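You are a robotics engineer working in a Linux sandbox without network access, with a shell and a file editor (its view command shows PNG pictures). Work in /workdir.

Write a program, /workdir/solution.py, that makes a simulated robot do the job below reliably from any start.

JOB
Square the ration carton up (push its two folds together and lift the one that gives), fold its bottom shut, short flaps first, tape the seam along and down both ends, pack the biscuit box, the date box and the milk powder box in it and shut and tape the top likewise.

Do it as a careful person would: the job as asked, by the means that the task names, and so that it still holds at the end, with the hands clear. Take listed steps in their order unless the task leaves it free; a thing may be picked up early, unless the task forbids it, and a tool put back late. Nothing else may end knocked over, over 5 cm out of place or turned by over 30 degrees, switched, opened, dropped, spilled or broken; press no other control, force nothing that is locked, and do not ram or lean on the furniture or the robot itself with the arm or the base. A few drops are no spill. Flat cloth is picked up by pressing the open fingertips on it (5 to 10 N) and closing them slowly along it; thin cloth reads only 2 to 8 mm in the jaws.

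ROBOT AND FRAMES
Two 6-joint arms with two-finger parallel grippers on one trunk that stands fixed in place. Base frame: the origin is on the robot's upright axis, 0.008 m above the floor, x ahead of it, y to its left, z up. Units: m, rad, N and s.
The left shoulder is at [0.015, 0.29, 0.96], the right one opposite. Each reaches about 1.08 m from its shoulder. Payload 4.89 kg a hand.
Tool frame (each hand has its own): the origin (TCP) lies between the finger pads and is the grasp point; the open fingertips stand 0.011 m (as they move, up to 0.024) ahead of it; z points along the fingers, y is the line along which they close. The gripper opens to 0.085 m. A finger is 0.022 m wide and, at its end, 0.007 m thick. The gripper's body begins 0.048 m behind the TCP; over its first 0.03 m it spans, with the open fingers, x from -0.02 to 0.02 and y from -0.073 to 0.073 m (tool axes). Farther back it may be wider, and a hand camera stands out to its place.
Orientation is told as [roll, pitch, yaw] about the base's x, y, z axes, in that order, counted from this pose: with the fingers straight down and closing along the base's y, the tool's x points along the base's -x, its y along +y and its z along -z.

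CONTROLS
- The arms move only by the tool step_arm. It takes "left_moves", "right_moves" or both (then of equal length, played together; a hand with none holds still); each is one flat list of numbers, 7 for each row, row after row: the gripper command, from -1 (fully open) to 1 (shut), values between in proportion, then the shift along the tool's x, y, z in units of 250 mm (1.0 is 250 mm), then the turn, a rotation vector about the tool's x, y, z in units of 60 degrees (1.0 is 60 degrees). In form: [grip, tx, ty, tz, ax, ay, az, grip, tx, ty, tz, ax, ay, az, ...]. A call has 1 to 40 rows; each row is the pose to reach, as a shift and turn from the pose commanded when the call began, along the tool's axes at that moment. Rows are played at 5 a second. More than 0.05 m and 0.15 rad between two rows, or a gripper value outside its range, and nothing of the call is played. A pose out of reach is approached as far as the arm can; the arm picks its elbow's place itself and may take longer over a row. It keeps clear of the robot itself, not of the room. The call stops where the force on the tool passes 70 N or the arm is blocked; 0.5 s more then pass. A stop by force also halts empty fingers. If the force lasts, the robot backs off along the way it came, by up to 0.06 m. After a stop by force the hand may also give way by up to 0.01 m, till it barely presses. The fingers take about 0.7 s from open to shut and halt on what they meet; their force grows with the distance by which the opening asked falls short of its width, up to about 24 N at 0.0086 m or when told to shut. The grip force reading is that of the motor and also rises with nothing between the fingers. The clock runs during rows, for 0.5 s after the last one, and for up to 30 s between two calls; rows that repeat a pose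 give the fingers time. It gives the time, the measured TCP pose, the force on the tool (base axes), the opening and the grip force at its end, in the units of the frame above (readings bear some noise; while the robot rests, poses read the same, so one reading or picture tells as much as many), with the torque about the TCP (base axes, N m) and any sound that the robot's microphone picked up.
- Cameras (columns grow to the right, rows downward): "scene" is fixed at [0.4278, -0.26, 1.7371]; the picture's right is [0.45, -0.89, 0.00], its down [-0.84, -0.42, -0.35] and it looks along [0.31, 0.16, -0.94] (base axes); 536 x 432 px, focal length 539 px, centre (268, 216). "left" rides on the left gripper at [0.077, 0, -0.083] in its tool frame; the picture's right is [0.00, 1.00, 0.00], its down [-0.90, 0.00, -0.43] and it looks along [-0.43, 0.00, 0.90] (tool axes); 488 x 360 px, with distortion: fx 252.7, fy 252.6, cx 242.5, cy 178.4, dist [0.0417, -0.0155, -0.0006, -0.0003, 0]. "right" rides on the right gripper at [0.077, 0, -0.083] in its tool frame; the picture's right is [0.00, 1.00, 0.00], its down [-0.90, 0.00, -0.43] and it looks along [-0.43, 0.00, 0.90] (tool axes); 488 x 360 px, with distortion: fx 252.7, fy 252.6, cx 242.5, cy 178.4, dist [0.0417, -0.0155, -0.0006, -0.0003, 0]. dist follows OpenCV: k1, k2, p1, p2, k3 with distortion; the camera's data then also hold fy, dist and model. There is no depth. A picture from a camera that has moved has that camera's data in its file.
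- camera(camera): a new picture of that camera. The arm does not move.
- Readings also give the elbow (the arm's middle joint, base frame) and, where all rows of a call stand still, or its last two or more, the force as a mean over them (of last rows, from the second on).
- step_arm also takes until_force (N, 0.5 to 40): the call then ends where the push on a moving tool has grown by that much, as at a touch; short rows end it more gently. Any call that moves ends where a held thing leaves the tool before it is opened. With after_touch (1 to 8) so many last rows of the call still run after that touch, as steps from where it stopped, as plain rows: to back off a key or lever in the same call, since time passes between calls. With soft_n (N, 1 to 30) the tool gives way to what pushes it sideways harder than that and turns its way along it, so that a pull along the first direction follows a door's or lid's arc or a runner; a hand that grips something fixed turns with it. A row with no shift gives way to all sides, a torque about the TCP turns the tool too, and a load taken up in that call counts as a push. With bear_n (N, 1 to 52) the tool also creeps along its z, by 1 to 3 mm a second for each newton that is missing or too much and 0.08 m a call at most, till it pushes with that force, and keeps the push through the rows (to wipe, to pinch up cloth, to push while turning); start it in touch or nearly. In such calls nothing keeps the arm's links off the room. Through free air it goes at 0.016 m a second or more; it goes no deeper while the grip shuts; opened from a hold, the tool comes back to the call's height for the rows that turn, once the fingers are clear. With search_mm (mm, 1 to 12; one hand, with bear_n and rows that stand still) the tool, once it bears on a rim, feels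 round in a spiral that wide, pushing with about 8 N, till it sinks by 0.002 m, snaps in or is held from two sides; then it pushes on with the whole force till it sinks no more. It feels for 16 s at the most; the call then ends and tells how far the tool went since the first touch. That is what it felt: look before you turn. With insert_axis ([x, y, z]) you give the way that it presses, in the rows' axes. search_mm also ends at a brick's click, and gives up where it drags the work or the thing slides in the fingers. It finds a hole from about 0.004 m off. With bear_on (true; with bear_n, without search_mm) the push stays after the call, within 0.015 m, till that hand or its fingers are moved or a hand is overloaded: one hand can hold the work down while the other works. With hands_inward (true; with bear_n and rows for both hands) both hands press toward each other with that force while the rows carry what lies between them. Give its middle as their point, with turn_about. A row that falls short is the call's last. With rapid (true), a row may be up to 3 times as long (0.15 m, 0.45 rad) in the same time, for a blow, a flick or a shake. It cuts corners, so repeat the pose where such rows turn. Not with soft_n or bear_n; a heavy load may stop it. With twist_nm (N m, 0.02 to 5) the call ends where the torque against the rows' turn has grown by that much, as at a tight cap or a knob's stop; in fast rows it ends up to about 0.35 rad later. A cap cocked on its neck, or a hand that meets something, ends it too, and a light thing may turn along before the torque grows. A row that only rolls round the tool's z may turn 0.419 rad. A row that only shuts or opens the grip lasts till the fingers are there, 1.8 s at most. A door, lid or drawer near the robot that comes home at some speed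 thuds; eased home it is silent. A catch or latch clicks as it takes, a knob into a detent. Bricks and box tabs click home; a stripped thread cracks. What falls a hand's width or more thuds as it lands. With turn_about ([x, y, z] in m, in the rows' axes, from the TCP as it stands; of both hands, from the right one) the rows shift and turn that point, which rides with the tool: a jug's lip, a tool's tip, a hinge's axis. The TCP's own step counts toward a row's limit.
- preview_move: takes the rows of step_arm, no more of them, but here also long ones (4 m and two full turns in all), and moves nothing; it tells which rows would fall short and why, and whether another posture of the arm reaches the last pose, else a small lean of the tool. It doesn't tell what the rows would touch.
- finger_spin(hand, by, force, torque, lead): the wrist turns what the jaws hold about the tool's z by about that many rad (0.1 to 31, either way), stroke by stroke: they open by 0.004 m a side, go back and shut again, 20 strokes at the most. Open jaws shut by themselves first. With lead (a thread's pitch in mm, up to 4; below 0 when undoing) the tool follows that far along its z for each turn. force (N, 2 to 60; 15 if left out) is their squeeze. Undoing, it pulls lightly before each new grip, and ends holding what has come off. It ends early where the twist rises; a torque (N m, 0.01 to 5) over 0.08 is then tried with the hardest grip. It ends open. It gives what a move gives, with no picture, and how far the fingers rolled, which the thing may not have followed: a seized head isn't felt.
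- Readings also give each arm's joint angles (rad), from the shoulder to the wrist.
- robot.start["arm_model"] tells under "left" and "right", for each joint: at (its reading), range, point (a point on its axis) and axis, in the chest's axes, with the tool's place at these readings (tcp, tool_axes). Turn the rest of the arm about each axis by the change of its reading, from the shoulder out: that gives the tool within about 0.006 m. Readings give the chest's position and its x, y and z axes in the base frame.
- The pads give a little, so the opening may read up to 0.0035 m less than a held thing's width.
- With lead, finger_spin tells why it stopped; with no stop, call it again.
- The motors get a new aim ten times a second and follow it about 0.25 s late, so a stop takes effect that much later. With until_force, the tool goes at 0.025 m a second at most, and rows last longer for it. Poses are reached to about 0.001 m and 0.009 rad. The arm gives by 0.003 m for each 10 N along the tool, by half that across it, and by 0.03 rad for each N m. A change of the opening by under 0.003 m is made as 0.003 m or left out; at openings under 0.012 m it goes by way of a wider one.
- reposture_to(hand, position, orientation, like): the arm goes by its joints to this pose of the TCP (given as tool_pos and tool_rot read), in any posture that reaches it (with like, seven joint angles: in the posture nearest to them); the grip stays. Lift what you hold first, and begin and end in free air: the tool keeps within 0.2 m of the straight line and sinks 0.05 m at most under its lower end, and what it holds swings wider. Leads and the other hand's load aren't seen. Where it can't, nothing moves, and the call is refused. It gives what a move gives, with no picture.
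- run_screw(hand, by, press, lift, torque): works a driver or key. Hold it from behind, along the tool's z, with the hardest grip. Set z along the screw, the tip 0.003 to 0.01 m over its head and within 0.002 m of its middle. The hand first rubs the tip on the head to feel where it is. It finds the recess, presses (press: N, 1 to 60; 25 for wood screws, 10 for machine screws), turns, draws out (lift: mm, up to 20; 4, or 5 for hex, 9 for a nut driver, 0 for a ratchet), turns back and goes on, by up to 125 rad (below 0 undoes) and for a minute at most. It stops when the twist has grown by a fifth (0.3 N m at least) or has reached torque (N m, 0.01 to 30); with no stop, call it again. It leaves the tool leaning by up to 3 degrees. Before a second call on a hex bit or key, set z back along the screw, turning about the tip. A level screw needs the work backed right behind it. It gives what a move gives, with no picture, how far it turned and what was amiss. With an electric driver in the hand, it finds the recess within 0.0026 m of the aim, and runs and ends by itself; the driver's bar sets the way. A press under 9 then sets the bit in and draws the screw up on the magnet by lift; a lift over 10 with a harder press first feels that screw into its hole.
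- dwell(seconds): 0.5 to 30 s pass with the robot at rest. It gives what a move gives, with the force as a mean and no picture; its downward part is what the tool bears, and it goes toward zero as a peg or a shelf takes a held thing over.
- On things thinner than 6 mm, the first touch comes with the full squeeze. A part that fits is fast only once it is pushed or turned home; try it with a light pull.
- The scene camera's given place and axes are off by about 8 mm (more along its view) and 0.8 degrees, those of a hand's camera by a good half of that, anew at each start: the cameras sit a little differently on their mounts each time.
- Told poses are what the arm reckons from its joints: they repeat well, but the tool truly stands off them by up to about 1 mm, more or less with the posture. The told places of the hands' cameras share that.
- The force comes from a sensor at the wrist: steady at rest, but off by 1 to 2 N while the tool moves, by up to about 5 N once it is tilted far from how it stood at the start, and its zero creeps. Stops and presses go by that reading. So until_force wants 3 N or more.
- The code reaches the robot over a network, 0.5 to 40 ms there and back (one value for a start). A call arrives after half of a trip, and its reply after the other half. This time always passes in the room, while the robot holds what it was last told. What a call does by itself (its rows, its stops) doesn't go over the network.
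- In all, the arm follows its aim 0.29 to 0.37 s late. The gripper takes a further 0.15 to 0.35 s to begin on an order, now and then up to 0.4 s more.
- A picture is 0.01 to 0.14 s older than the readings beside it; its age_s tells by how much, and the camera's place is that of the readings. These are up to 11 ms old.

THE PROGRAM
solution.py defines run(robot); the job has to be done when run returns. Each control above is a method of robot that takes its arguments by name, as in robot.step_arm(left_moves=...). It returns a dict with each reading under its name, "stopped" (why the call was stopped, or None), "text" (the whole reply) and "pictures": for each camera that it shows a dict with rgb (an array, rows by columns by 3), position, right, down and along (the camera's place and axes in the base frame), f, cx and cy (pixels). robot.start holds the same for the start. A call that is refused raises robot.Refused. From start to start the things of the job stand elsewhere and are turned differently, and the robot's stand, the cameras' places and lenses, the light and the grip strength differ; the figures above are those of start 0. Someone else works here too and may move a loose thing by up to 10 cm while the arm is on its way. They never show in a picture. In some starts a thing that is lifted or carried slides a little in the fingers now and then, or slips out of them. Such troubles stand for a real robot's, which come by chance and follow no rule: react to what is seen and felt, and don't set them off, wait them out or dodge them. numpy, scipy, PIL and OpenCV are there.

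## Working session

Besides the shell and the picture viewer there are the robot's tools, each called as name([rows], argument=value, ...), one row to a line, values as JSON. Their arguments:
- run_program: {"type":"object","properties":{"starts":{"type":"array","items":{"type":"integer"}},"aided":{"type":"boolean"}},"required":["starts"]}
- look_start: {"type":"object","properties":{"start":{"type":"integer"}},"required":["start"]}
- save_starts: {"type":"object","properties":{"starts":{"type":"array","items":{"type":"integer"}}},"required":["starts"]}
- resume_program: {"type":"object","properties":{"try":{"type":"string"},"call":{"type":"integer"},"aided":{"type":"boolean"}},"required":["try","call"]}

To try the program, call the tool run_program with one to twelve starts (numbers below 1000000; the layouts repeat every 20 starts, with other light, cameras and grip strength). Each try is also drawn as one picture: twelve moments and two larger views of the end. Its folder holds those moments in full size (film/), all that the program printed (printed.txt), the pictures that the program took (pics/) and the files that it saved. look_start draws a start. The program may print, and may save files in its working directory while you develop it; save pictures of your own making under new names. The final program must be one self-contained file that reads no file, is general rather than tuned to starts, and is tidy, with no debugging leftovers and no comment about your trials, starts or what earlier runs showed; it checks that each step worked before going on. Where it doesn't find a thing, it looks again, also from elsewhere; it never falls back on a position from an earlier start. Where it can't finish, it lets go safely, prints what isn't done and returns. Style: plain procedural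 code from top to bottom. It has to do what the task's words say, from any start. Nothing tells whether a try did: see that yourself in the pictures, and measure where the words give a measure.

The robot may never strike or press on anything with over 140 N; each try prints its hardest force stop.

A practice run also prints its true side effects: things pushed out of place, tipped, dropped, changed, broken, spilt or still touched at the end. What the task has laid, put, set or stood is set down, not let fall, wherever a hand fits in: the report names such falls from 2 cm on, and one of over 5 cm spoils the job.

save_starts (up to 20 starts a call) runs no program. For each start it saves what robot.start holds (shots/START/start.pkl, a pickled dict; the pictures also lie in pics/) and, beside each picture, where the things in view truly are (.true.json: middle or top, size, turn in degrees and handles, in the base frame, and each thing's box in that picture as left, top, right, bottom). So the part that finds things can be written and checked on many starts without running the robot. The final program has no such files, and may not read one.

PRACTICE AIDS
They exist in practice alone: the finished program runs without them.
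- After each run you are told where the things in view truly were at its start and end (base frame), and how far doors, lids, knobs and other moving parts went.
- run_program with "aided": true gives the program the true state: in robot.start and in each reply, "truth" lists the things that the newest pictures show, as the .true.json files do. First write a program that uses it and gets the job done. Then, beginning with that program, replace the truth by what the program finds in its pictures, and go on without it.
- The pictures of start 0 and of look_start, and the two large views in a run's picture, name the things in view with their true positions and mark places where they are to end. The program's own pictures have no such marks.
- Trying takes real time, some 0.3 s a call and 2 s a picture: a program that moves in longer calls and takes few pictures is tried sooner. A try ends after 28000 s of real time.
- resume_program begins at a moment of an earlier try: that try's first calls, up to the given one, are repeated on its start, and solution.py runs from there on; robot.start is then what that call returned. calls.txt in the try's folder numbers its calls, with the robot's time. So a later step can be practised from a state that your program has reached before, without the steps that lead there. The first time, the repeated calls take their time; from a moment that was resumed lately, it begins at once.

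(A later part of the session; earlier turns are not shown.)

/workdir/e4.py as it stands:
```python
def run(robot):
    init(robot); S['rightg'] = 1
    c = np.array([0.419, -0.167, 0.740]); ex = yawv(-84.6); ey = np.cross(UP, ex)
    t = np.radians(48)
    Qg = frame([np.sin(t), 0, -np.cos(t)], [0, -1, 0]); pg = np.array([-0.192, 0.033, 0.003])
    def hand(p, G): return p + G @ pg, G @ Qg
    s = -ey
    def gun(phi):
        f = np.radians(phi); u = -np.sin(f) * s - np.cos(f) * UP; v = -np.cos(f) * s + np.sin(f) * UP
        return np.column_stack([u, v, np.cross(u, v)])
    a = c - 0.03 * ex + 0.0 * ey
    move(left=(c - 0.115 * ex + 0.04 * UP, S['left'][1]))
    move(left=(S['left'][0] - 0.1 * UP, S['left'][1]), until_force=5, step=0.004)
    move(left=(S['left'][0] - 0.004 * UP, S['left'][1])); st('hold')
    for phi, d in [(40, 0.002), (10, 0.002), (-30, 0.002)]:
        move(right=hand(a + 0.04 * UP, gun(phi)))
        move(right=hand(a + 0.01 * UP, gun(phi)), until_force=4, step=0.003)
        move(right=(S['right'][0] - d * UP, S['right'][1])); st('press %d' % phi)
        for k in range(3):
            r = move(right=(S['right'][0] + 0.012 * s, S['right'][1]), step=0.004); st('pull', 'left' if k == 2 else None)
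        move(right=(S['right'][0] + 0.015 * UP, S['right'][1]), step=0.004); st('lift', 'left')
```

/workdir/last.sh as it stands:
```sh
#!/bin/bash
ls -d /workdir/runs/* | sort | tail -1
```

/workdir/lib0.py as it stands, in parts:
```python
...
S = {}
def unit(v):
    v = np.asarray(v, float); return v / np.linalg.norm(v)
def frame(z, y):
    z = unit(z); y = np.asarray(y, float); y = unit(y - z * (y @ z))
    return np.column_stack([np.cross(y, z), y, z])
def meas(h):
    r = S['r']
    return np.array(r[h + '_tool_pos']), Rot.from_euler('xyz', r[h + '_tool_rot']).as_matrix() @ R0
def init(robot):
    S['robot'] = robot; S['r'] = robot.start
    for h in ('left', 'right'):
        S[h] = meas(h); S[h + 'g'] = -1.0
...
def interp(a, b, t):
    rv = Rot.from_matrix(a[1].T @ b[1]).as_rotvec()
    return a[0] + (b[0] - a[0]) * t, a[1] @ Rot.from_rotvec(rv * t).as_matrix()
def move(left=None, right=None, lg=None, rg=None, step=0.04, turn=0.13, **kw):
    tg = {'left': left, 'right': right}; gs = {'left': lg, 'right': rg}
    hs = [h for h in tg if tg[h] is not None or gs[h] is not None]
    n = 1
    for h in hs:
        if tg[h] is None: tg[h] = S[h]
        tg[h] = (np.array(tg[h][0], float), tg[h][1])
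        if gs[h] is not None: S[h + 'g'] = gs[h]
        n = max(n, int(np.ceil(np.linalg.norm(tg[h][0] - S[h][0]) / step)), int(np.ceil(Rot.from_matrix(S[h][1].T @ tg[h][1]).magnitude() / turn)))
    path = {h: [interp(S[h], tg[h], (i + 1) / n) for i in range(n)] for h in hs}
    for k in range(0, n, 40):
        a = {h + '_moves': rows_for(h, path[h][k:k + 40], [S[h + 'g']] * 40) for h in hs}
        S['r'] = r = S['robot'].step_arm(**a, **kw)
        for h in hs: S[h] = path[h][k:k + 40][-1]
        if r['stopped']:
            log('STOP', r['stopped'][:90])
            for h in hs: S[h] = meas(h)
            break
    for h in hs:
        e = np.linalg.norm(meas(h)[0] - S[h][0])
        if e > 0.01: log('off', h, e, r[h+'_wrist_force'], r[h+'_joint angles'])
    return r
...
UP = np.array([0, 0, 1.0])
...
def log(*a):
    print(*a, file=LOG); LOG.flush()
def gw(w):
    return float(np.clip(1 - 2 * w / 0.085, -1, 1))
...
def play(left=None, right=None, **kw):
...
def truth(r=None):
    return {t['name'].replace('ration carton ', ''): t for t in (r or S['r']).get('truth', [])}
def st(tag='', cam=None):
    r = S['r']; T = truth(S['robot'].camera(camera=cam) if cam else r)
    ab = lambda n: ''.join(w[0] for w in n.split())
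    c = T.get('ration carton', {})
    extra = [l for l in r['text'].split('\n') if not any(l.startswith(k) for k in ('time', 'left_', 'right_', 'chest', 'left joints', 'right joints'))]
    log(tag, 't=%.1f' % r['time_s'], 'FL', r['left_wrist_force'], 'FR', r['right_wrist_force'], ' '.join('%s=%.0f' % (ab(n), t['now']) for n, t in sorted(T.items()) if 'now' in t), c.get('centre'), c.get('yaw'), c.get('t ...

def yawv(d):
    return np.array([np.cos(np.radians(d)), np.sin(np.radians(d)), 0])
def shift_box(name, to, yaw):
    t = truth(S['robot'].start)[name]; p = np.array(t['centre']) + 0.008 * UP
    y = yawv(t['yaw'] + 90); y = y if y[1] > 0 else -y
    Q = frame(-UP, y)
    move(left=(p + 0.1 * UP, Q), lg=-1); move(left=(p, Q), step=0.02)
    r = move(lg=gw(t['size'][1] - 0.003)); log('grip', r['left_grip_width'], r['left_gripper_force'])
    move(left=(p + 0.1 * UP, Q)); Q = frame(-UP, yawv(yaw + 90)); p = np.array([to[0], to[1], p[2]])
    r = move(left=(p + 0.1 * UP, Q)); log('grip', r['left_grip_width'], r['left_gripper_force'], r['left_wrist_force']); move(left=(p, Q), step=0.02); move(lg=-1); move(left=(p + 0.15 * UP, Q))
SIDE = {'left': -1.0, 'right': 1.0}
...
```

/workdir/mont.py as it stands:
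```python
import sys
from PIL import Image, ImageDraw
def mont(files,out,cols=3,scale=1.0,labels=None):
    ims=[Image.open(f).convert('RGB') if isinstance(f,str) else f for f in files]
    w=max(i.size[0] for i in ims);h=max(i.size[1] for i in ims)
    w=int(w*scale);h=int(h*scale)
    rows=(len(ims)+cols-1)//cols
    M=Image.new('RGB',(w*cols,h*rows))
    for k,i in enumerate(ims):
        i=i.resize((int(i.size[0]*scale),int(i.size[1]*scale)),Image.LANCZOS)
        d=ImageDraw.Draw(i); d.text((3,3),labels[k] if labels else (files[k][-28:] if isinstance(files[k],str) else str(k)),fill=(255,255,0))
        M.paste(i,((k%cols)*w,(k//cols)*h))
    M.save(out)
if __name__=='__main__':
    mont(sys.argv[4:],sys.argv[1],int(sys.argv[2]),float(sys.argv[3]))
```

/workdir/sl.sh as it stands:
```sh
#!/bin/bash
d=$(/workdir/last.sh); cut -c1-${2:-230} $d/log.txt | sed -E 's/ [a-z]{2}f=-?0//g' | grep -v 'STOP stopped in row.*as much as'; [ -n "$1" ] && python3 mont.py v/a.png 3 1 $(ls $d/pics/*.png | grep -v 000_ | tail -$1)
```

resume_program(try="013_start16", call=12)

```text
start 16: the program ran to its end; ended at 58 s after 30 calls; force stops 0; side effects: ration carton left is still touched; ration carton left bottom is still touched; ration carton left top is still touched; ration gun is still touched; picture: runs/014_start16/film.png
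truly, at the start (base frame, m): ration carton middle [0.419, -0.167, 0.742], turned -85.0 degrees; biscuit box middle [0.298, 0.154, 0.758], turned -78.0 degrees; ration carton inside top [0.375, -0.171, 0.829], turned -85.0 degrees; date box middle [0.413, 0.021, 0.756], turned 152.0 degrees; milk powder box middle [0.532, 0.141, 0.76], turned -12.0 degrees; ration carton back top flap middle [0.529, -0.327, 0.752], turned to 0.0 degrees (shut 90.0, open 0.0); ration carton back wall middle [0.435, -0.336, 0.752], turned to 178.0 degrees (shut 90.0, open 0.0); red tape gun middle [0.49, -0.603, 0.769], turned 15.0 degrees; ration carton back bottom flap middle [0.342, -0.345, 0.752], turned to 0.0 degrees (shut 90.0, open 0.0); ration carton front top flap middle [0.512, -0.158, 0.742], turned to 0.0 degrees (shut 90.0, open 0.0); leaflet middle [0.819, -0.214, 0.873], turned -85.0 degrees; ration carton left top flap middle [0.505, -0.124, 0.749], turned to 0.0 degrees (shut 90.0, open 0.0); ration carton left wall middle [0.416, -0.132, 0.749], turned to 2.0 degrees (shut 90.0, open 0.0); ration carton front bottom flap middle [0.326, -0.176, 0.742], turned to 0.0 degrees (shut 90.0, open 0.0); ration carton left bottom flap middle [0.326, -0.141, 0.749], turned to 0.0 degrees (shut 90.0, open 0.0)
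truly, at the end (base frame, m): biscuit box middle [0.298, 0.154, 0.758], turned -78.0 degrees; ration carton inside top [0.375, -0.171, 0.829], turned -84.0 degrees; date box middle [0.413, 0.021, 0.756], turned 152.0 degrees; milk powder box middle [0.532, 0.141, 0.76], turned -12.0 degrees; red tape gun middle [0.554, -0.153, 0.883], turned -174.0 degrees; ration carton left wall middle [0.416, -0.132, 0.749], turned to 2.0 degrees (shut 90.0, open 0.0); ration carton left top flap middle [0.505, -0.123, 0.749], turned to 0.0 degrees (shut 90.0, open 0.0); ration carton left bottom flap middle [0.326, -0.141, 0.749], turned to 0.0 degrees (shut 90.0, open 0.0); ration carton front top flap middle [0.513, -0.158, 0.742], turned to 0.0 degrees (shut 90.0, open 0.0); ration carton front bottom flap middle [0.326, -0.176, 0.742], turned to 0.0 degrees (shut 90.0, open 0.0); ration carton back top flap middle [0.529, -0.327, 0.752], turned to 0.0 degrees (shut 90.0, open 0.0); leaflet middle [0.819, -0.214, 0.873], turned -85.0 degrees; ration carton back wall middle [0.436, -0.336, 0.752], turned to 178.0 degrees (shut 90.0, open 0.0); ration carton back bottom flap middle [0.343, -0.345, 0.752], turned to 0.0 degrees (shut 90.0, open 0.0)
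truly, parts that move: ration carton back top flap turns from 90 (shut) to 0 (open) degrees: 0 at the start, 0 to 0 on the way, 0 at the end; ration carton back wall turns from 90 (shut) to 0 (open) degrees: 178 at the start, 178 to 178 on the way, 178 at the end; ration carton back bottom flap turns from 90 (shut) to 0 (open) degrees: 0 at the start, 0 to 0 on the way, 0 at the end; ration carton front top flap turns from 90 (shut) to 0 (open) degrees: 0 at the start, 0 to 0 on the way, 0 at the end; ration carton left top flap turns from 90 (shut) to 0 (open) degrees: 0 at the start, 0 to 0 on the way, 0 at the end; ration carton left wall turns from 90 (shut) to 0 (open) degrees: 2 at the start, 2 to 2 on the way, 2 at the end; ration carton front bottom flap turns from 90 (shut) to 0 (open) degrees: 0 at the start, 0 to 0 on the way, 0 at the end; ration carton left bottom flap turns from 90 (shut) to 0 (open) degrees: 0 at the start, 0 to 0 on the way, 0 at the end
```

```bash
cd /workdir; ./sl.sh 6 250 | sed 's/None None None//'
```

```text
hold t=29.5 FL [-1.5, 1.4, 13.6] FR [0.8, -0.5, -4.3]   
off right 0.042524306971175256 [0.2, -1.2, -4.2] [-0.305, -0.654, 0.0, 2.77, 2.3, 0.684, -2.11]
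off right 0.059740826398388784 [0.4, -1.0, -4.4] [-0.305, -0.654, 0.0, 2.768, 2.3, 0.684, -2.11]
off right 0.06122578086042209 [0.5, -0.8, -4.3] [-0.305, -0.654, 0.0, 2.768, 2.3, 0.684, -2.11]
press 40 t=33.0 FL [-1.4, 1.6, 13.5] FR [0.5, -0.8, -4.3]   
off right 0.06779989816302075 [0.4, -1.2, -4.6] [-0.305, -0.654, 0.0, 2.768, 2.3, 0.684, -2.11]
pull t=33.9 FL [-1.5, 1.5, 13.9] FR [0.4, -1.2, -4.6]   ["right hand out of reach, approached as far as the arm can: row 1 (row 1: the arm would meet the robot's body; short by 0.004 m and 0.0 rad)"]
off right 0.07571694750756623 [0.3, -1.0, -4.5] [-0.305, -0.654, 0.0, 2.768, 2.3, 0.684, -2.11]
pull t=34.7 FL [-1.6, 1.8, 13.8] FR [0.3, -1.0, -4.5]   ["right hand out of reach, approached as far as the arm can: row 1 (row 1: the arm would meet the robot's body; short by 0.004 m and 0.0 rad)"]
off right 0.08460074520245728 [0.2, -1.0, -4.4] [-0.305, -0.654, 0.0, 2.768, 2.3, 0.684, -2.11]
pull t=35.6 FL [-1.4, 1.7, 13.7] FR [0.2, -1.0, -4.4]   ["right hand out of reach, approached as far as the arm can: row 1 (row 1: the arm would meet the robot's body; short by 0.004 m and 0.0 rad)"]
off right 0.08553136148792115 [0.3, -1.1, -4.5] [-0.305, -0.689, 0.0, 2.735, 2.232, 0.684, -2.11]
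lift t=37.0 FL [-1.9, 1.8, 14.0] FR [0.3, -1.1, -4.5]   
off right 0.08226335701124173 [0.5, 0.0, -4.2] [-0.087, -0.049, 0.0, 2.124, 1.981, 0.84, -1.812]
off right 0.07946069595162415 [0.3, -0.6, -3.4] [-0.091, -0.012, 0.0, 2.178, 2.065, 0.84, -1.817]
off right 0.07880375430889854 [0.4, -0.9, -3.3] [-0.089, -0.009, 0.0, 2.183, 2.072, 0.84, -1.815]
press 10 t=42.4 FL [-1.9, 1.9, 13.9] FR [0.4, -0.9, -3.3]   
off right 0.08007207864614142 [0.4, 0.3, -3.9] [-0.096, -0.04, 0.0, 2.208, 2.061, 0.84, -1.824]
pull t=43.6 FL [-1.3, 2.0, 13.7] FR [0.4, 0.3, -3.9]   
off right 0.08029725776020313 [0.4, 0.0, -4.1] [-0.099, -0.073, 0.0, 2.234, 2.049, 0.84, -1.829]
pull t=44.9 FL [-1.6, 1.7, 13.1] FR [0.4, 0.0, -4.1]   
off right 0.08142543862317174 [0.7, -0.2, -3.9] [-0.106, -0.11, 0.0, 2.257, 2.032, 0.841, -1.838]
pull t=46.1 FL [-1.6, 1.7, 13.7] FR [0.7, -0.2, -3.9]   
off right 0.08230743705551886 [0.6, -0.4, -3.9] [-0.106, -0.127, 0.0, 2.231, 1.986, 0.841, -1.838]
lift t=47.6 FL [-1.6, 1.6, 13.6] FR [0.6, -0.4, -3.9]   
off right 0.07240194128009013 [-0.4, 0.3, -4.4] [-0.023, 0.578, 0.0, 1.412, 1.279, 0.909, -1.698]
off right 0.07036216795259498 [-0.1, 0.6, -4.5] [-0.021, 0.606, 0.0, 1.449, 1.342, 0.915, -1.691]
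off right 0.06979016438312419 [0.8, 0.8, -4.4] [-0.023, 0.607, 0.0, 1.452, 1.346, 0.915, -1.693]
press -30 t=53.2 FL [-2.1, 1.2, 14.2] FR [0.8, 0.8, -4.4]   
off right 0.0705038205728619 [0.4, 0.8, -3.9] [-0.024, 0.581, 0.0, 1.492, 1.358, 0.916, -1.695]
pull t=54.4 FL [-1.9, 1.5, 14.1] FR [0.4, 0.8, -3.9]   
off right 0.07077283765163295 [0.1, 0.0, -4.9] [-0.026, 0.553, 0.0, 1.532, 1.37, 0.916, -1.696]
pull t=55.7 FL [-1.9, 1.3, 13.7] FR [0.1, 0.0, -4.9]   
off right 0.07113330065492902 [0.2, 0.5, -4.6] [-0.028, 0.529, 0.0, 1.573, 1.384, 0.918, -1.698]
pull t=56.9 FL [-1.6, 1.2, 14.0] FR [0.2, 0.5, -4.6]   
off right 0.07237147660181881 [0.5, 0.6, -4.6] [-0.028, 0.513, 0.0, 1.552, 1.347, 0.918, -1.698]
lift t=58.4 FL [-2.0, 1.6, 14.0] FR [0.5, 0.6, -4.6]   
```

View /workdir/v/a.png

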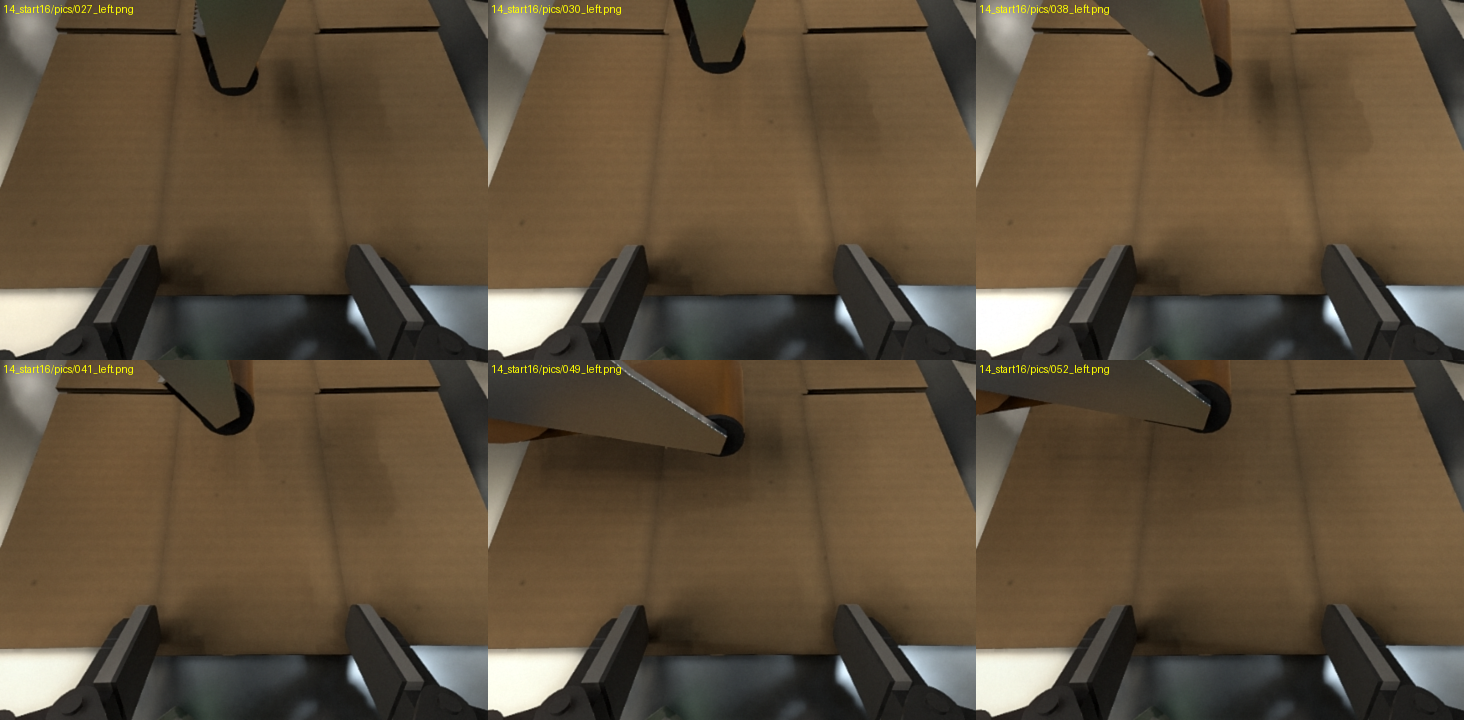

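```bash
cd /workdir; sed -i "s/if r\['stopped'\]:/if r['stopped'] or 'out of reach' in r['text']:/; s/r\['stopped'\]\[:90\]/str(r['stopped'])[:90]/" lib0.py; sed -i 's/\[(40, 0.002), (10, 0.002), (-30, 0.002)\]/[(10, 0.005), (-15, 0.002), (-33, 0.002)]/' e4.py; cat lib0.py e4.py > solution.py
```

```text
(no output)
```

resume_program(try="013_start16", call=12)

```text
start 16: the program ran to its end; ended at 59 s after 30 calls; force stops 0; side effects: ration carton left is still touched; ration gun is still touched; picture: runs/015_start16/film.png
truly, at the start (base frame, m): ration carton middle [0.419, -0.167, 0.742], turned -85.0 degrees; biscuit box middle [0.298, 0.154, 0.758], turned -78.0 degrees; ration carton inside top [0.375, -0.171, 0.829], turned -85.0 degrees; date box middle [0.413, 0.021, 0.756], turned 152.0 degrees; milk powder box middle [0.532, 0.141, 0.76], turned -12.0 degrees; ration carton back top flap middle [0.529, -0.327, 0.752], turned to 0.0 degrees (shut 90.0, open 0.0); ration carton back wall middle [0.435, -0.336, 0.752], turned to 178.0 degrees (shut 90.0, open 0.0); red tape gun middle [0.49, -0.603, 0.769], turned 15.0 degrees; ration carton back bottom flap middle [0.342, -0.345, 0.752], turned to 0.0 degrees (shut 90.0, open 0.0); ration carton front top flap middle [0.512, -0.158, 0.742], turned to 0.0 degrees (shut 90.0, open 0.0); leaflet middle [0.819, -0.214, 0.873], turned -85.0 degrees; ration carton left top flap middle [0.505, -0.124, 0.749], turned to 0.0 degrees (shut 90.0, open 0.0); ration carton left wall middle [0.416, -0.132, 0.749], turned to 2.0 degrees (shut 90.0, open 0.0); ration carton front bottom flap middle [0.326, -0.176, 0.742], turned to 0.0 degrees (shut 90.0, open 0.0); ration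 carton left bottom flap middle [0.326, -0.141, 0.749], turned to 0.0 degrees (shut 90.0, open 0.0)
truly, at the end (base frame, m): ration carton middle [0.408, -0.169, 0.742], turned -87.0 degrees; biscuit box middle [0.298, 0.154, 0.758], turned -78.0 degrees; ration carton inside top [0.364, -0.171, 0.829], turned -87.0 degrees; date box middle [0.413, 0.021, 0.756], turned 152.0 degrees; milk powder box middle [0.532, 0.141, 0.76], turned -12.0 degrees; red tape gun middle [0.499, -0.13, 0.868], turned -174.0 degrees; ration carton left wall middle [0.406, -0.134, 0.749], turned to 2.0 degrees (shut 90.0, open 0.0); ration carton left top flap middle [0.496, -0.129, 0.749], turned to 0.0 degrees (shut 90.0, open 0.0); ration carton left bottom flap middle [0.317, -0.138, 0.749], turned to 0.0 degrees (shut 90.0, open 0.0); ration carton front top flap middle [0.502, -0.164, 0.742], turned to 0.0 degrees (shut 90.0, open 0.0); ration carton front bottom flap middle [0.314, -0.174, 0.742], turned to 0.0 degrees (shut 90.0, open 0.0); ration carton back top flap middle [0.511, -0.334, 0.752], turned to 0.0 degrees (shut 90.0, open 0.0); ration carton back wall middle [0.417, -0.339, 0.752], turned to 178.0 degrees (shut 90.0, open 0.0); ration carton back bottom flap middle [0.323, -0.343, 0.752], turned to 0.0 degrees (shut 90.0, open 0.0); leaflet middle [0.819, -0.214, 0.873], turned -85.0 degrees
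truly, parts that move: ration carton back top flap turns from 90 (shut) to 0 (open) degrees: 0 at the start, 0 to 0 on the way, 0 at the end; ration carton back wall turns from 90 (shut) to 0 (open) degrees: 178 at the start, 178 to 178 on the way, 178 at the end; ration carton back bottom flap turns from 90 (shut) to 0 (open) degrees: 0 at the start, 0 to 0 on the way, 0 at the end; ration carton front top flap turns from 90 (shut) to 0 (open) degrees: 0 at the start, 0 to 0 on the way, 0 at the end; ration carton left top flap turns from 90 (shut) to 0 (open) degrees: 0 at the start, 0 to 0 on the way, 0 at the end; ration carton left wall turns from 90 (shut) to 0 (open) degrees: 2 at the start, 2 to 2 on the way, 2 at the end; ration carton front bottom flap turns from 90 (shut) to 0 (open) degrees: 0 at the start, 0 to 0 on the way, 0 at the end; ration carton left bottom flap turns from 90 (shut) to 0 (open) degrees: 0 at the start, 0 to 0 on the way, 0 at the end
```

```bash
cd /workdir; ./sl.sh 6 250 | sed 's/None None None//'
```

```text
hold t=29.5 FL [-1.5, 1.4, 13.6] FR [0.8, -0.5, -4.3]   
press 10 t=34.0 FL [-0.9, 1.2, 4.5] FR [-1.2, 0.9, 10.9]   
pull t=35.2 FL [-1.1, 1.1, 4.3] FR [2.1, 0.6, 9.1]   
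pull t=36.5 FL [-0.8, 1.1, 3.8] FR [1.8, -0.2, 9.4]   
pull t=37.7 FL [-1.0, 1.2, 4.0] FR [2.0, 0.1, 10.0]   
lift t=39.2 FL [-1.5, 0.8, 4.7] FR [0.5, -0.7, -4.4]   
press -15 t=43.8 FL [-1.6, 1.5, 3.2] FR [0.9, 0.5, 0.8]   
pull t=45.0 FL [-1.3, 1.6, 3.1] FR [0.9, 1.0, 2.5]   
pull t=46.3 FL [-1.3, 1.7, 3.2] FR [1.1, 0.4, 1.6]   
pull t=47.5 FL [-1.5, 1.8, 2.9] FR [1.4, -0.2, 3.0]   
lift t=49.0 FL [-1.6, 1.7, 3.1] FR [-0.2, 0.1, -4.9]   
press -33 t=53.3 FL [-1.5, 1.7, 3.0] FR [2.8, 0.2, 1.5]   
pull t=54.5 FL [-1.6, 1.3, 2.9] FR [3.9, 0.6, 2.9]   
pull t=55.8 FL [-1.8, 1.4, 3.3] FR [4.1, 0.5, 2.9]   
pull t=57.0 FL [-1.8, 1.7, 3.4] FR [3.1, 0.5, 2.0]   
lift t=58.5 FL [-1.8, 1.5, 3.7] FR [-0.1, 0.4, -4.3]   
```

View /workdir/v/a.png

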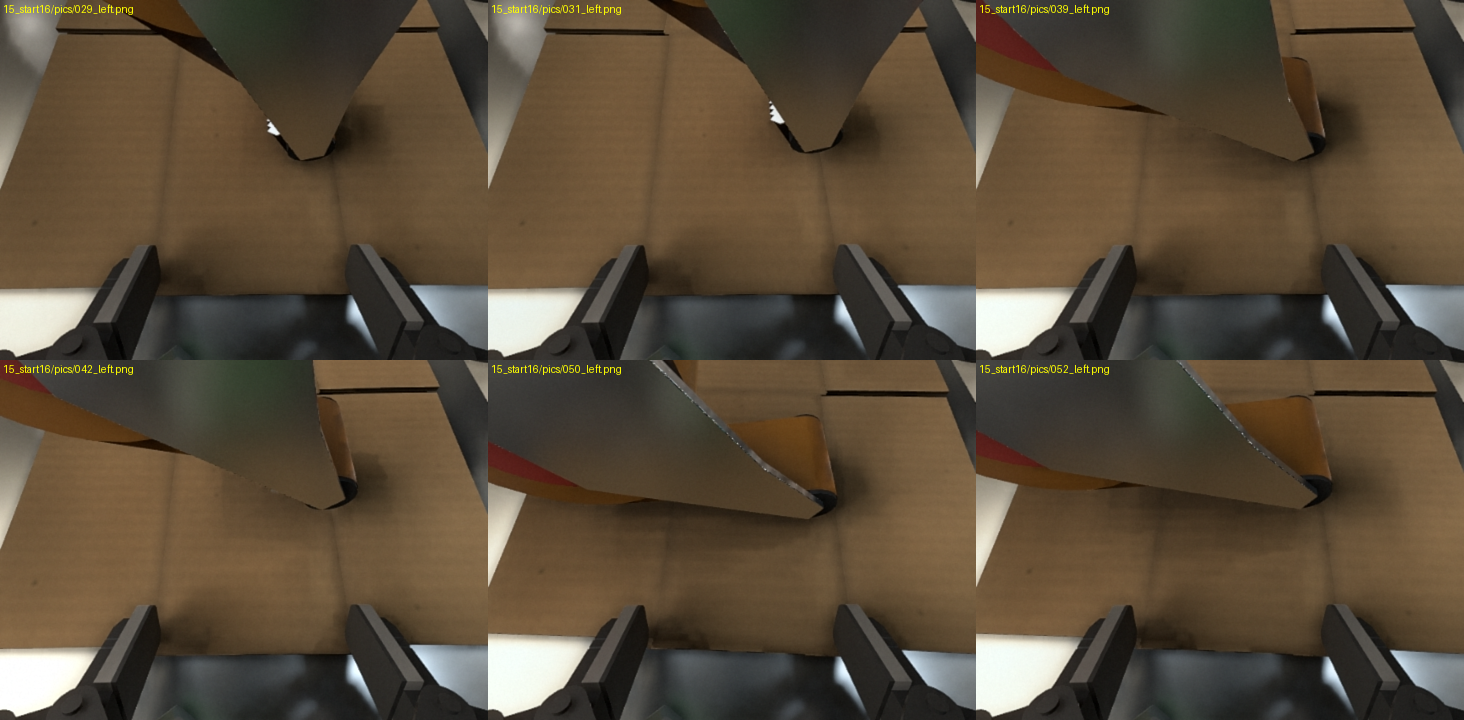

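```bash
cd /workdir; python3 - <<'E'
s=open('e4.py').read()
s=s[:s.index("    a = c - 0.03")]+'''    a = c + 0.0 * ex + 0.11 * ey
    move(left=(c - 0.115 * ex + 0.07 * ey + 0.04 * UP, S['left'][1]))
    move(left=(S['left'][0] - 0.1 * UP, S['left'][1]), until_force=5, step=0.004)
    move(left=(S['left'][0] - 0.004 * UP, S['left'][1])); st('hold')
    for phi, d, dr in [(35, 0.003, 1), (0, 0.003, -1), (-25, 0.003, -1)]:
        if dr < 0: a = c + 0.05 * ey
        move(right=hand(a + 0.04 * UP, gun(phi)))
        move(right=hand(a + 0.01 * UP, gun(phi)), until_force=4, step=0.003)
        r = move(right=(S['right'][0] - d * UP, S['right'][1])); st('press %d' % phi); log(r['right_joint angles'])
        S['r'] = robot.dwell(seconds=3); st('dwelt')
        for k in range(2):
            r = move(right=(S['right'][0] + 0.025 * s * dr, S['right'][1]), step=0.002); st('pull', 'left' if k == 1 else None)
        move(right=(S['right'][0] + 0.015 * UP, S['right'][1]), step=0.004); st('lift')
'''
open('e4.py','w').write(s)
E
cat lib0.py e4.py > solution.py
```

```text
(no output)
```

resume_program(try="013_start16", call=12)

```text
start 16: the program ran to its end; ended at 78 s after 27 calls; force stops 0; side effects: ration carton left is still touched; ration gun is still touched; picture: runs/016_start16/film.png
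truly, at the start (base frame, m): ration carton middle [0.419, -0.167, 0.742], turned -85.0 degrees; biscuit box middle [0.298, 0.154, 0.758], turned -78.0 degrees; ration carton inside top [0.375, -0.171, 0.829], turned -85.0 degrees; date box middle [0.413, 0.021, 0.756], turned 152.0 degrees; milk powder box middle [0.532, 0.141, 0.76], turned -12.0 degrees; ration carton back top flap middle [0.529, -0.327, 0.752], turned to 0.0 degrees (shut 90.0, open 0.0); ration carton back wall middle [0.435, -0.336, 0.752], turned to 178.0 degrees (shut 90.0, open 0.0); red tape gun middle [0.49, -0.603, 0.769], turned 15.0 degrees; ration carton back bottom flap middle [0.342, -0.345, 0.752], turned to 0.0 degrees (shut 90.0, open 0.0); ration carton front top flap middle [0.512, -0.158, 0.742], turned to 0.0 degrees (shut 90.0, open 0.0); leaflet middle [0.819, -0.214, 0.873], turned -85.0 degrees; ration carton left top flap middle [0.505, -0.124, 0.749], turned to 0.0 degrees (shut 90.0, open 0.0); ration carton left wall middle [0.416, -0.132, 0.749], turned to 2.0 degrees (shut 90.0, open 0.0); ration carton front bottom flap middle [0.326, -0.176, 0.742], turned to 0.0 degrees (shut 90.0, open 0.0); ration carton left bottom flap middle [0.326, -0.141, 0.749], turned to 0.0 degrees (shut 90.0, open 0.0)
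truly, at the end (base frame, m): ration carton middle [0.419, -0.167, 0.742], turned -85.0 degrees; biscuit box middle [0.298, 0.154, 0.758], turned -78.0 degrees; ration carton inside top [0.375, -0.171, 0.829], turned -85.0 degrees; date box middle [0.413, 0.021, 0.756], turned 152.0 degrees; milk powder box middle [0.532, 0.141, 0.76], turned -12.0 degrees; red tape gun middle [0.624, -0.148, 0.884], turned -175.0 degrees; ration carton left top flap middle [0.505, -0.124, 0.749], turned to 0.3 degrees (shut 90.0, open 0.0); ration carton left wall middle [0.416, -0.132, 0.749], turned to 2.0 degrees (shut 90.0, open 0.0); ration carton front top flap middle [0.513, -0.158, 0.742], turned to -0.0 degrees (shut 90.0, open 0.0); ration carton left bottom flap middle [0.326, -0.141, 0.749], turned to 0.0 degrees (shut 90.0, open 0.0); ration carton front bottom flap middle [0.326, -0.176, 0.742], turned to 0.0 degrees (shut 90.0, open 0.0); leaflet middle [0.819, -0.214, 0.873], turned -85.0 degrees; ration carton back top flap middle [0.529, -0.327, 0.752], turned to 0.0 degrees (shut 90.0, open 0.0); ration carton back wall middle [0.435, -0.336, 0.752], turned to 178.0 degrees (shut 90.0, open 0.0); ration carton back bottom flap middle [0.342, -0.345, 0.752], turned to 0.0 degrees (shut 90.0, open 0.0)
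truly, parts that move: ration carton back top flap turns from 90 (shut) to 0 (open) degrees: 0 at the start, 0 to 0 on the way, 0 at the end; ration carton back wall turns from 90 (shut) to 0 (open) degrees: 178 at the start, 178 to 178 on the way, 178 at the end; ration carton back bottom flap turns from 90 (shut) to 0 (open) degrees: 0 at the start, 0 to 0 on the way, 0 at the end; ration carton front top flap turns from 90 (shut) to 0 (open) degrees: 0 at the start, 0 to 0 on the way, -0 at the end; ration carton left top flap turns from 90 (shut) to 0 (open) degrees: 0 at the start, 0 to 0.4 on the way, 0.3 at the end; ration carton left wall turns from 90 (shut) to 0 (open) degrees: 2 at the start, 2 to 2 on the way, 2 at the end; ration carton front bottom flap turns from 90 (shut) to 0 (open) degrees: 0 at the start, 0 to 0 on the way, 0 at the end; ration carton left bottom flap turns from 90 (shut) to 0 (open) degrees: 0 at the start, 0 to 0 on the way, 0 at the end
```

```bash
cd /workdir; ./sl.sh 3 250 | sed 's/None None None//'
```

```text
hold t=29.5 FL [-2.2, 1.6, 12.2] FR [0.7, -0.2, -4.4]   
press 35 t=34.0 FL [-0.8, 1.2, 4.0] FR [-0.8, -0.3, 2.3]   
[-0.182, -0.045, 0.0, 2.642, 2.965, 0.705, -1.925]
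dwelt t=37.5 FL [-1.1, 1.4, 4.1] FR [-0.6, -0.2, 2.2]   
pull t=40.8 FL [-0.7, 1.4, 4.0] FR [0.4, -0.7, 3.2]   
pull t=44.0 FL [-1.3, 1.9, 3.9] FR [1.1, -0.1, 3.2]   
lift t=45.5 FL [-1.1, 1.6, 4.0] FR [0.6, -0.8, -4.2]   
press 0 t=50.3 FL [-1.0, 1.5, 2.9] FR [0.2, -0.1, 4.9]   
[-0.082, 0.082, 0.0, 2.119, 2.037, 0.853, -1.806]
dwelt t=53.8 FL [-1.1, 1.6, 2.7] FR [0.4, 0.2, 5.0]   
pull t=57.0 FL [-1.0, 1.4, 2.7] FR [-1.2, 0.2, 5.0]   
pull t=60.3 FL [-1.1, 1.7, 2.9] FR [-0.5, 0.2, 3.3]   
lift t=61.7 FL [-1.4, 1.8, 2.9] FR [0.7, -0.4, -4.2]   
press -25 t=66.1 FL [-1.5, 1.4, 3.2] FR [2.2, 0.5, 3.0]   
[-0.038, 0.457, 0.0, 1.66, 1.573, 0.897, -1.723]
dwelt t=69.7 FL [-1.2, 1.5, 2.7] FR [1.6, 0.3, 2.5]   
pull t=72.9 FL [-1.2, 1.5, 2.8] FR [-0.8, 0.4, 0.4]   
pull t=76.2 FL [-1.3, 1.7, 2.7] FR [-1.0, 0.1, 0.2]   
lift t=77.6 FL [-1.2, 1.6, 2.9] FR [-0.2, 0.2, -4.9]   
```

View /workdir/v/a.png

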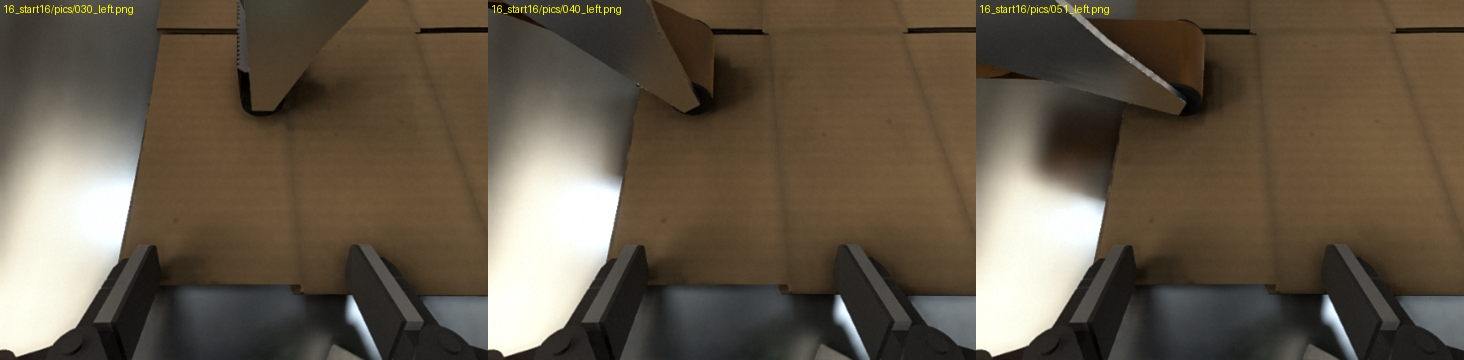

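```bash
cd /workdir; cat >> lib0.py <<'E'
def lean(d, deg):
    return -UP * np.cos(np.radians(deg)) + unit(d) * np.sin(np.radians(deg))
def at(P, Q, local):
    return P - Q @ np.array(local, float), Q
def cframe():
    T = truth(S['robot'].camera(camera='scene'))
    t = T['front top flap'] if 'front top flap' in T else T['front bottom flap']; sg = 1 if 'front top flap' in T else -1
    ex = unit(t['axis']) * sg; ey = np.cross(UP, ex)
    return np.array(t['pivot']) - sg * 0.0505 * ey - 0.002 * UP, ex, ey
def down(h, d=0.03, f=4):
    return move(**{h: (S[h][0] - d * UP, S[h][1])}, step=0.002, until_force=f)
def nudge(**k):
    kw = {a: b for a, b in k.items() if a not in SIDE}
    return move(**{h: (S[h][0] + k[h], S[h][1]) for h in k if h in SIDE}, **kw)
E
cat > e5.py <<'E'
def run(robot):
    init(robot)
    shift_box('milk powder box', (0.80, 0.33), 0); shift_box('date box', (0.80, 0.2), 0); shift_box('biscuit box', (0.65, 0.35), 0)
    c, ex, ey = cframe()
    Q = frame(-UP, ey); QR = frame(-UP, -ey)
    move(left=(c - 0.07 * ex + 0.1 * UP, Q), right=(c + 0.2 * ex + 0.1 * UP, QR), lg=gw(0.05), rg=gw(0.05))
    nudge(left=-0.06 * UP, right=-0.055 * UP); down('left'); down('right'); nudge(left=-0.002 * UP, right=-0.002 * UP); st('press')
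    z = [S[h][0][2] - c[2] for h in SIDE]
    c = np.array([0.55, -0.08, c[2]]); ex = yawv(-90); ey = yawv(0); Q = frame(-UP, ey); QR = frame(-UP, -ey)
    move(left=(c - 0.07 * ex + z[0] * UP, Q), right=(c + 0.2 * ex + z[1] * UP, QR), step=0.01); st('dragged')
    nudge(left=0.03 * UP, right=0.03 * UP)
    move(left=(c - 0.145 * ex + 0.07 * UP, Q), right=(c + 0.315 * ex + 0.07 * UP, QR))
    c, ex, ey = cframe(); log(c, ex)
    QL = frame(lean(ex, 18), ey); QR = frame(-UP, -ey)
    move(left=at(c - 0.126 * ex + 0.015 * UP, QL, [-0.011, 0, 0.022]), right=at(c + 0.297 * ex + 0.008 * UP, QR, [-0.011, 0, 0.022]), step=0.02)
    down('left'); down('right'); nudge(left=0.0007 * UP + 0.006 * ex, right=0.001 * UP)
    nudge(right=-0.03 * ex, step=0.002, until_force=5); st('touch')
    p0 = meas('right')[0]
    arc = lambda a: np.cos(np.radians(a)) * ex + np.sin(np.radians(a)) * UP
    nudge(right=-0.02 * ex, step=0.002); st('pushed')
    def pose(a):
        return p0 + 0.17 * (arc(a) - arc(2.5)) - ex * np.interp(a, [6, 30], [0.02, 0.0]), QR
    play(right=[pose(a) for a in np.linspace(2.5, 10, 20)]); st('10')
    play(right=[pose(a) for a in np.linspace(10, 70, 30)]); st('70')
    play(right=[pose(a) for a in np.linspace(70, 85, 10)]); st('85')
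    play(right=[pose(a) for a in np.linspace(85, 32, 20)]); st('32')
    nudge(left=0.03 * UP - 0.02 * ex, right=0.02 * ex - 0.03 * UP, step=0.004); st('free', 'scene')
    c, ex, ey = cframe()
    QL = frame(lean(ey, 45), -ex)
    nudge(left=0.08 * UP - 0.2 * ey)
    move(left=at(c - 0.17 * ey + 0.05 * ex + 0.06 * UP, QL, [0.011, 0, 0.022]))
    move(left=at(c - 0.124 * ey + 0.05 * ex + 0.012 * UP, QL, [0.011, 0, 0.022]), step=0.01); st('in')
    down('left'); nudge(left=-0.004 * UP); st('pinned', 'scene')
    def pose(a):
        Q = frame(lean(-ex, np.interp(a, [20, 90, 150], [40, 25, -20])), -ey)
        return at(c + 0.12 * ex + 0.0035 * UP + np.interp(a, [20, 70], [0.165, 0.15]) * arc(a) + 0.0035 * arc(a - 90), Q, [-0.011, 0, 0.022])
    p, Q = pose(10); move(right=(p + 0.04 * ex, Q), step=0.01); move(right=(p, Q), step=0.01); st('under')
    play(right=[pose(a) for a in np.linspace(10, 90, 30)]); st('90')
    for top, back in [(120, 55), (135, 65)]:
        play(right=[pose(a) for a in np.linspace(90, top, 15)]); st('top %d' % top)
        play(right=[pose(a) for a in np.linspace(top, back, 20)]); st('back')
        play(right=[pose(a) for a in np.linspace(back, 90, 10)]); st('90')
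    play(right=[pose(a) for a in np.linspace(90, 135, 15)]); st('top', 'scene')
    S['r'] = robot.dwell(seconds=20); st('dwelt')
    play(right=[pose(a) for a in np.linspace(top, back, 20)]); st('back')
    S['r'] = robot.dwell(seconds=20); st('dwelt', 'scene')
E
cat lib0.py e5.py > solution.py
```

```text
(no output)
```

run_program(starts=[16], aided=true)

```text
start 16: the program ran to its end; ended at 182 s after 68 calls; force stops 0; side effects: ration carton left bottom is still touched; ration carton back bottom is still touched; picture: runs/017_start16/film.png
truly, at the start (base frame, m): ration carton middle [0.419, -0.167, 0.742], turned -85.0 degrees; biscuit box middle [0.298, 0.154, 0.758], turned -78.0 degrees; ration carton inside top [0.375, -0.171, 0.829], turned -85.0 degrees; date box middle [0.413, 0.021, 0.756], turned 152.0 degrees; milk powder box middle [0.532, 0.141, 0.76], turned -12.0 degrees; ration carton back top flap middle [0.529, -0.327, 0.752], turned to 0.0 degrees (shut 90.0, open 0.0); ration carton back wall middle [0.435, -0.336, 0.752], turned to 178.0 degrees (shut 90.0, open 0.0); red tape gun middle [0.49, -0.603, 0.769], turned 15.0 degrees; ration carton back bottom flap middle [0.342, -0.345, 0.752], turned to 0.0 degrees (shut 90.0, open 0.0); ration carton front top flap middle [0.512, -0.158, 0.742], turned to 0.0 degrees (shut 90.0, open 0.0); leaflet middle [0.819, -0.214, 0.873], turned -85.0 degrees; ration carton left top flap middle [0.505, -0.124, 0.749], turned to 0.0 degrees (shut 90.0, open 0.0); ration carton left wall middle [0.416, -0.132, 0.749], turned to 2.0 degrees (shut 90.0, open 0.0); ration carton front bottom flap middle [0.326, -0.176, 0.742], turned to 0.0 degrees (shut 90.0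, open 0.0); ration carton left bottom flap middle [0.326, -0.141, 0.749], turned to 0.0 degrees (shut 90.0, open 0.0)
truly, at the end (base frame, m): ration carton middle [0.527, 0.022, 0.742], turned -91.0 degrees; biscuit box middle [0.65, 0.35, 0.758], turned 0.0 degrees; ration carton inside top [0.483, 0.023, 0.829], turned -91.0 degrees; date box middle [0.8, 0.2, 0.756], turned 180.0 degrees; milk powder box middle [0.799, 0.33, 0.76], turned 0.0 degrees; ration carton front bottom flap middle [0.434, 0.023, 0.742], turned to 0.1 degrees (shut 90.0, open 0.0); ration carton left bottom flap middle [0.438, 0.058, 0.749], turned to 0.3 degrees (shut 90.0, open 0.0); ration carton back bottom flap middle [0.432, -0.147, 0.752], turned to 0.4 degrees (shut 90.0, open 0.0); ration carton back wall middle [0.525, -0.148, 0.752], turned to 178.0 degrees (shut 90.0, open 0.0); ration carton left wall middle [0.528, 0.057, 0.749], turned to 2.0 degrees (shut 90.0, open 0.0); ration carton back top flap middle [0.619, -0.149, 0.752], turned to 0.2 degrees (shut 90.0, open 0.0); ration carton front top flap middle [0.621, 0.021, 0.743], turned to 1.1 degrees (shut 90.0, open 0.0); ration carton left top flap middle [0.618, 0.056, 0.75], turned to -0.8 degrees (shut 90.0, open 0.0); leaflet middle [0.819, -0.214, 0.873], turned -85.0 degrees; red tape gun middle [0.49, -0.603, 0.769], turned 15.0 degrees
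truly, parts that move: ration carton back top flap turns from 90 (shut) to 0 (open) degrees: 0 at the start, 0 to 0.3 on the way, 0.2 at the end; ration carton back wall turns from 90 (shut) to 0 (open) degrees: 178 at the start, 178 to 178 on the way, 178 at the end; ration carton back bottom flap turns from 90 (shut) to 0 (open) degrees: 0 at the start, 0 to 0.4 on the way, 0.4 at the end; ration carton front top flap turns from 90 (shut) to 0 (open) degrees: 0 at the start, -0.9 to 1.1 on the way, 1.1 at the end; ration carton left top flap turns from 90 (shut) to 0 (open) degrees: 0 at the start, -0.9 to 1.1 on the way, -0.8 at the end; ration carton left wall turns from 90 (shut) to 0 (open) degrees: 2 at the start, 2 to 2 on the way, 2 at the end; ration carton front bottom flap turns from 90 (shut) to 0 (open) degrees: 0 at the start, -0.9 to 1.1 on the way, 0.1 at the end; ration carton left bottom flap turns from 90 (shut) to 0 (open) degrees: 0 at the start, -0.9 to 1.1 on the way, 0.3 at the end
```

```bash
cd /workdir; ./sl.sh 3 250 | sed 's/None None None//'
```

```text
grip 0.0512 5.6
grip 0.0512 5.6 [-0.2, 0.1, -1.3]
grip 0.0536 7.0
grip 0.0536 6.7 [-0.5, 0.0, -1.0]
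grip 0.0491 4.8
grip 0.0491 4.7 [0.1, 0.7, -0.7]
press t=52.6 FL [-0.9, 1.3, 4.7] FR [0.7, -1.0, 5.3] bw=178 lw=2 [0.419, -0.167, 0.742] -84.0 0 
dragged t=56.8 FL [-0.7, 0.0, 2.3] FR [-1.4, -2.9, 6.5] bw=178 lw=2 [0.526, -0.087, 0.742] -90.0 0 
[ 0.5265 -0.0865  0.74  ] [-0.01 -1.    0.  ]
touch t=67.2 FL [-1.2, 2.3, 1.2] FR [-0.1, -0.2, 0.3] bw=178 lw=2 [0.526, -0.079, 0.742] -90.0 0 
pushed t=70.1 FL [-1.0, 10.5, 8.0] FR [-0.6, -13.7, 0.3] bw=178 lw=2 [0.527, -0.065, 0.742] -90.0 0 
10 t=74.7 FL [-0.9, 11.0, 8.8] FR [-0.7, -6.0, -0.4] bw=178 lw=2 [0.527, -0.064, 0.749] -90.0 3 
70 t=81.4 FL [-0.8, 8.8, 7.1] FR [-0.1, -10.5, 2.5] bw=178 lw=2 [0.528, 0.005, 0.787] -90.0 22 
85 t=84.0 FL [-2.0, 30.5, 20.9] FR [-0.2, -42.2, 10.6] bw=178 fbf=-1 ftf=-1 lbf=1 ltf=1 lw=2 [0.528, 0.034, 0.792] -90.0 24 
32 t=88.7 FL [-0.6, 1.9, 5.1] FR [-0.5, 0.3, 0.4] bw=178 fbf=1 ftf=1 lbf=-1 ltf=-1 lw=2 [0.527, 0.022, 0.742] -91.0 0 
free t=91.3 FL [-0.8, 0.9, 0.0] FR [-0.4, 0.0, 0.4] bw=178 fbf=1 ftf=1 lbf=-1 ltf=-1 lw=2 [0.527, 0.022, 0.742] -91.0 0 
in t=98.7 FL [1.3, 0.1, 2.1] FR [-1.0, 0.1, 0.2] bw=178 fbf=1 ftf=1 lbf=-1 ltf=-1 lw=2 [0.527, 0.022, 0.742] -91.0 0 
pinned t=100.7 FL [0.7, 1.2, 10.9] FR [-0.7, 0.2, 0.1] bw=178 ftf=1 ltf=-1 lw=2 [0.527, 0.022, 0.742] -91.0 0 
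under t=104.3 FL [0.7, 0.7, 11.1] FR [0.7, -0.6, -0.3] bw=178 ftf=1 ltf=-1 lw=2 [0.527, 0.022, 0.742] -91.0 0 
90 t=110.9 FL [0.8, 0.6, 10.9] FR [-0.3, -1.1, -0.1] bw=178 ftf=1 ltf=-1 lw=2 [0.527, 0.022, 0.742] -91.0 0 
top 120 t=114.5 FL [0.2, 0.2, 11.5] FR [0.0, -0.3, 0.6] bw=178 ftf=1 ltf=-1 lw=2 [0.527, 0.022, 0.742] -91.0 0 
back t=119.2 FL [0.3, 1.3, 11.7] FR [0.0, -0.4, -0.3] bw=178 ftf=1 ltf=-1 lw=2 [0.527, 0.022, 0.742] -91.0 0 
90 t=121.8 FL [1.0, 0.5, 11.3] FR [0.0, -0.1, -0.1] bw=178 ftf=1 ltf=-1 lw=2 [0.527, 0.022, 0.742] -91.0 0 
top 135 t=125.5 FL [0.1, 0.3, 11.7] FR [-0.5, -0.2, 0.4] bw=178 ftf=1 ltf=-1 lw=2 [0.527, 0.022, 0.742] -91.0 0 
back t=130.1 FL [0.7, 1.2, 11.5] FR [0.3, -0.5, 0.1] bw=178 ftf=1 ltf=-1 lw=2 [0.527, 0.022, 0.742] -91.0 0 
90 t=132.8 FL [0.4, 0.3, 11.3] FR [0.1, -0.2, 0.3] bw=178 ftf=1 ltf=-1 lw=2 [0.527, 0.022, 0.742] -91.0 0 
top t=136.4 FL [0.4, 0.9, 11.4] FR [-0.7, -0.2, 0.5] bw=178 ftf=1 ltf=-1 lw=2 [0.527, 0.022, 0.742] -91.0 0 
dwelt t=157.0 FL [0.7, 0.7, 11.6] FR [-0.7, -0.3, 0.5] bw=178 ftf=1 ltf=-1 lw=2 [0.527, 0.022, 0.742] -91.0 0 
back t=161.6 FL [0.5, 0.7, 11.6] FR [0.8, 0.5, 0.5] bw=178 ftf=1 ltf=-1 lw=2 [0.527, 0.022, 0.742] -91.0 0 
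dwelt t=182.2 FL [0.5, 0.7, 11.7] FR [0.9, 0.6, 0.3] bw=178 ftf=1 ltf=-1 lw=2 [0.527, 0.022, 0.742] -91.0 0 
```

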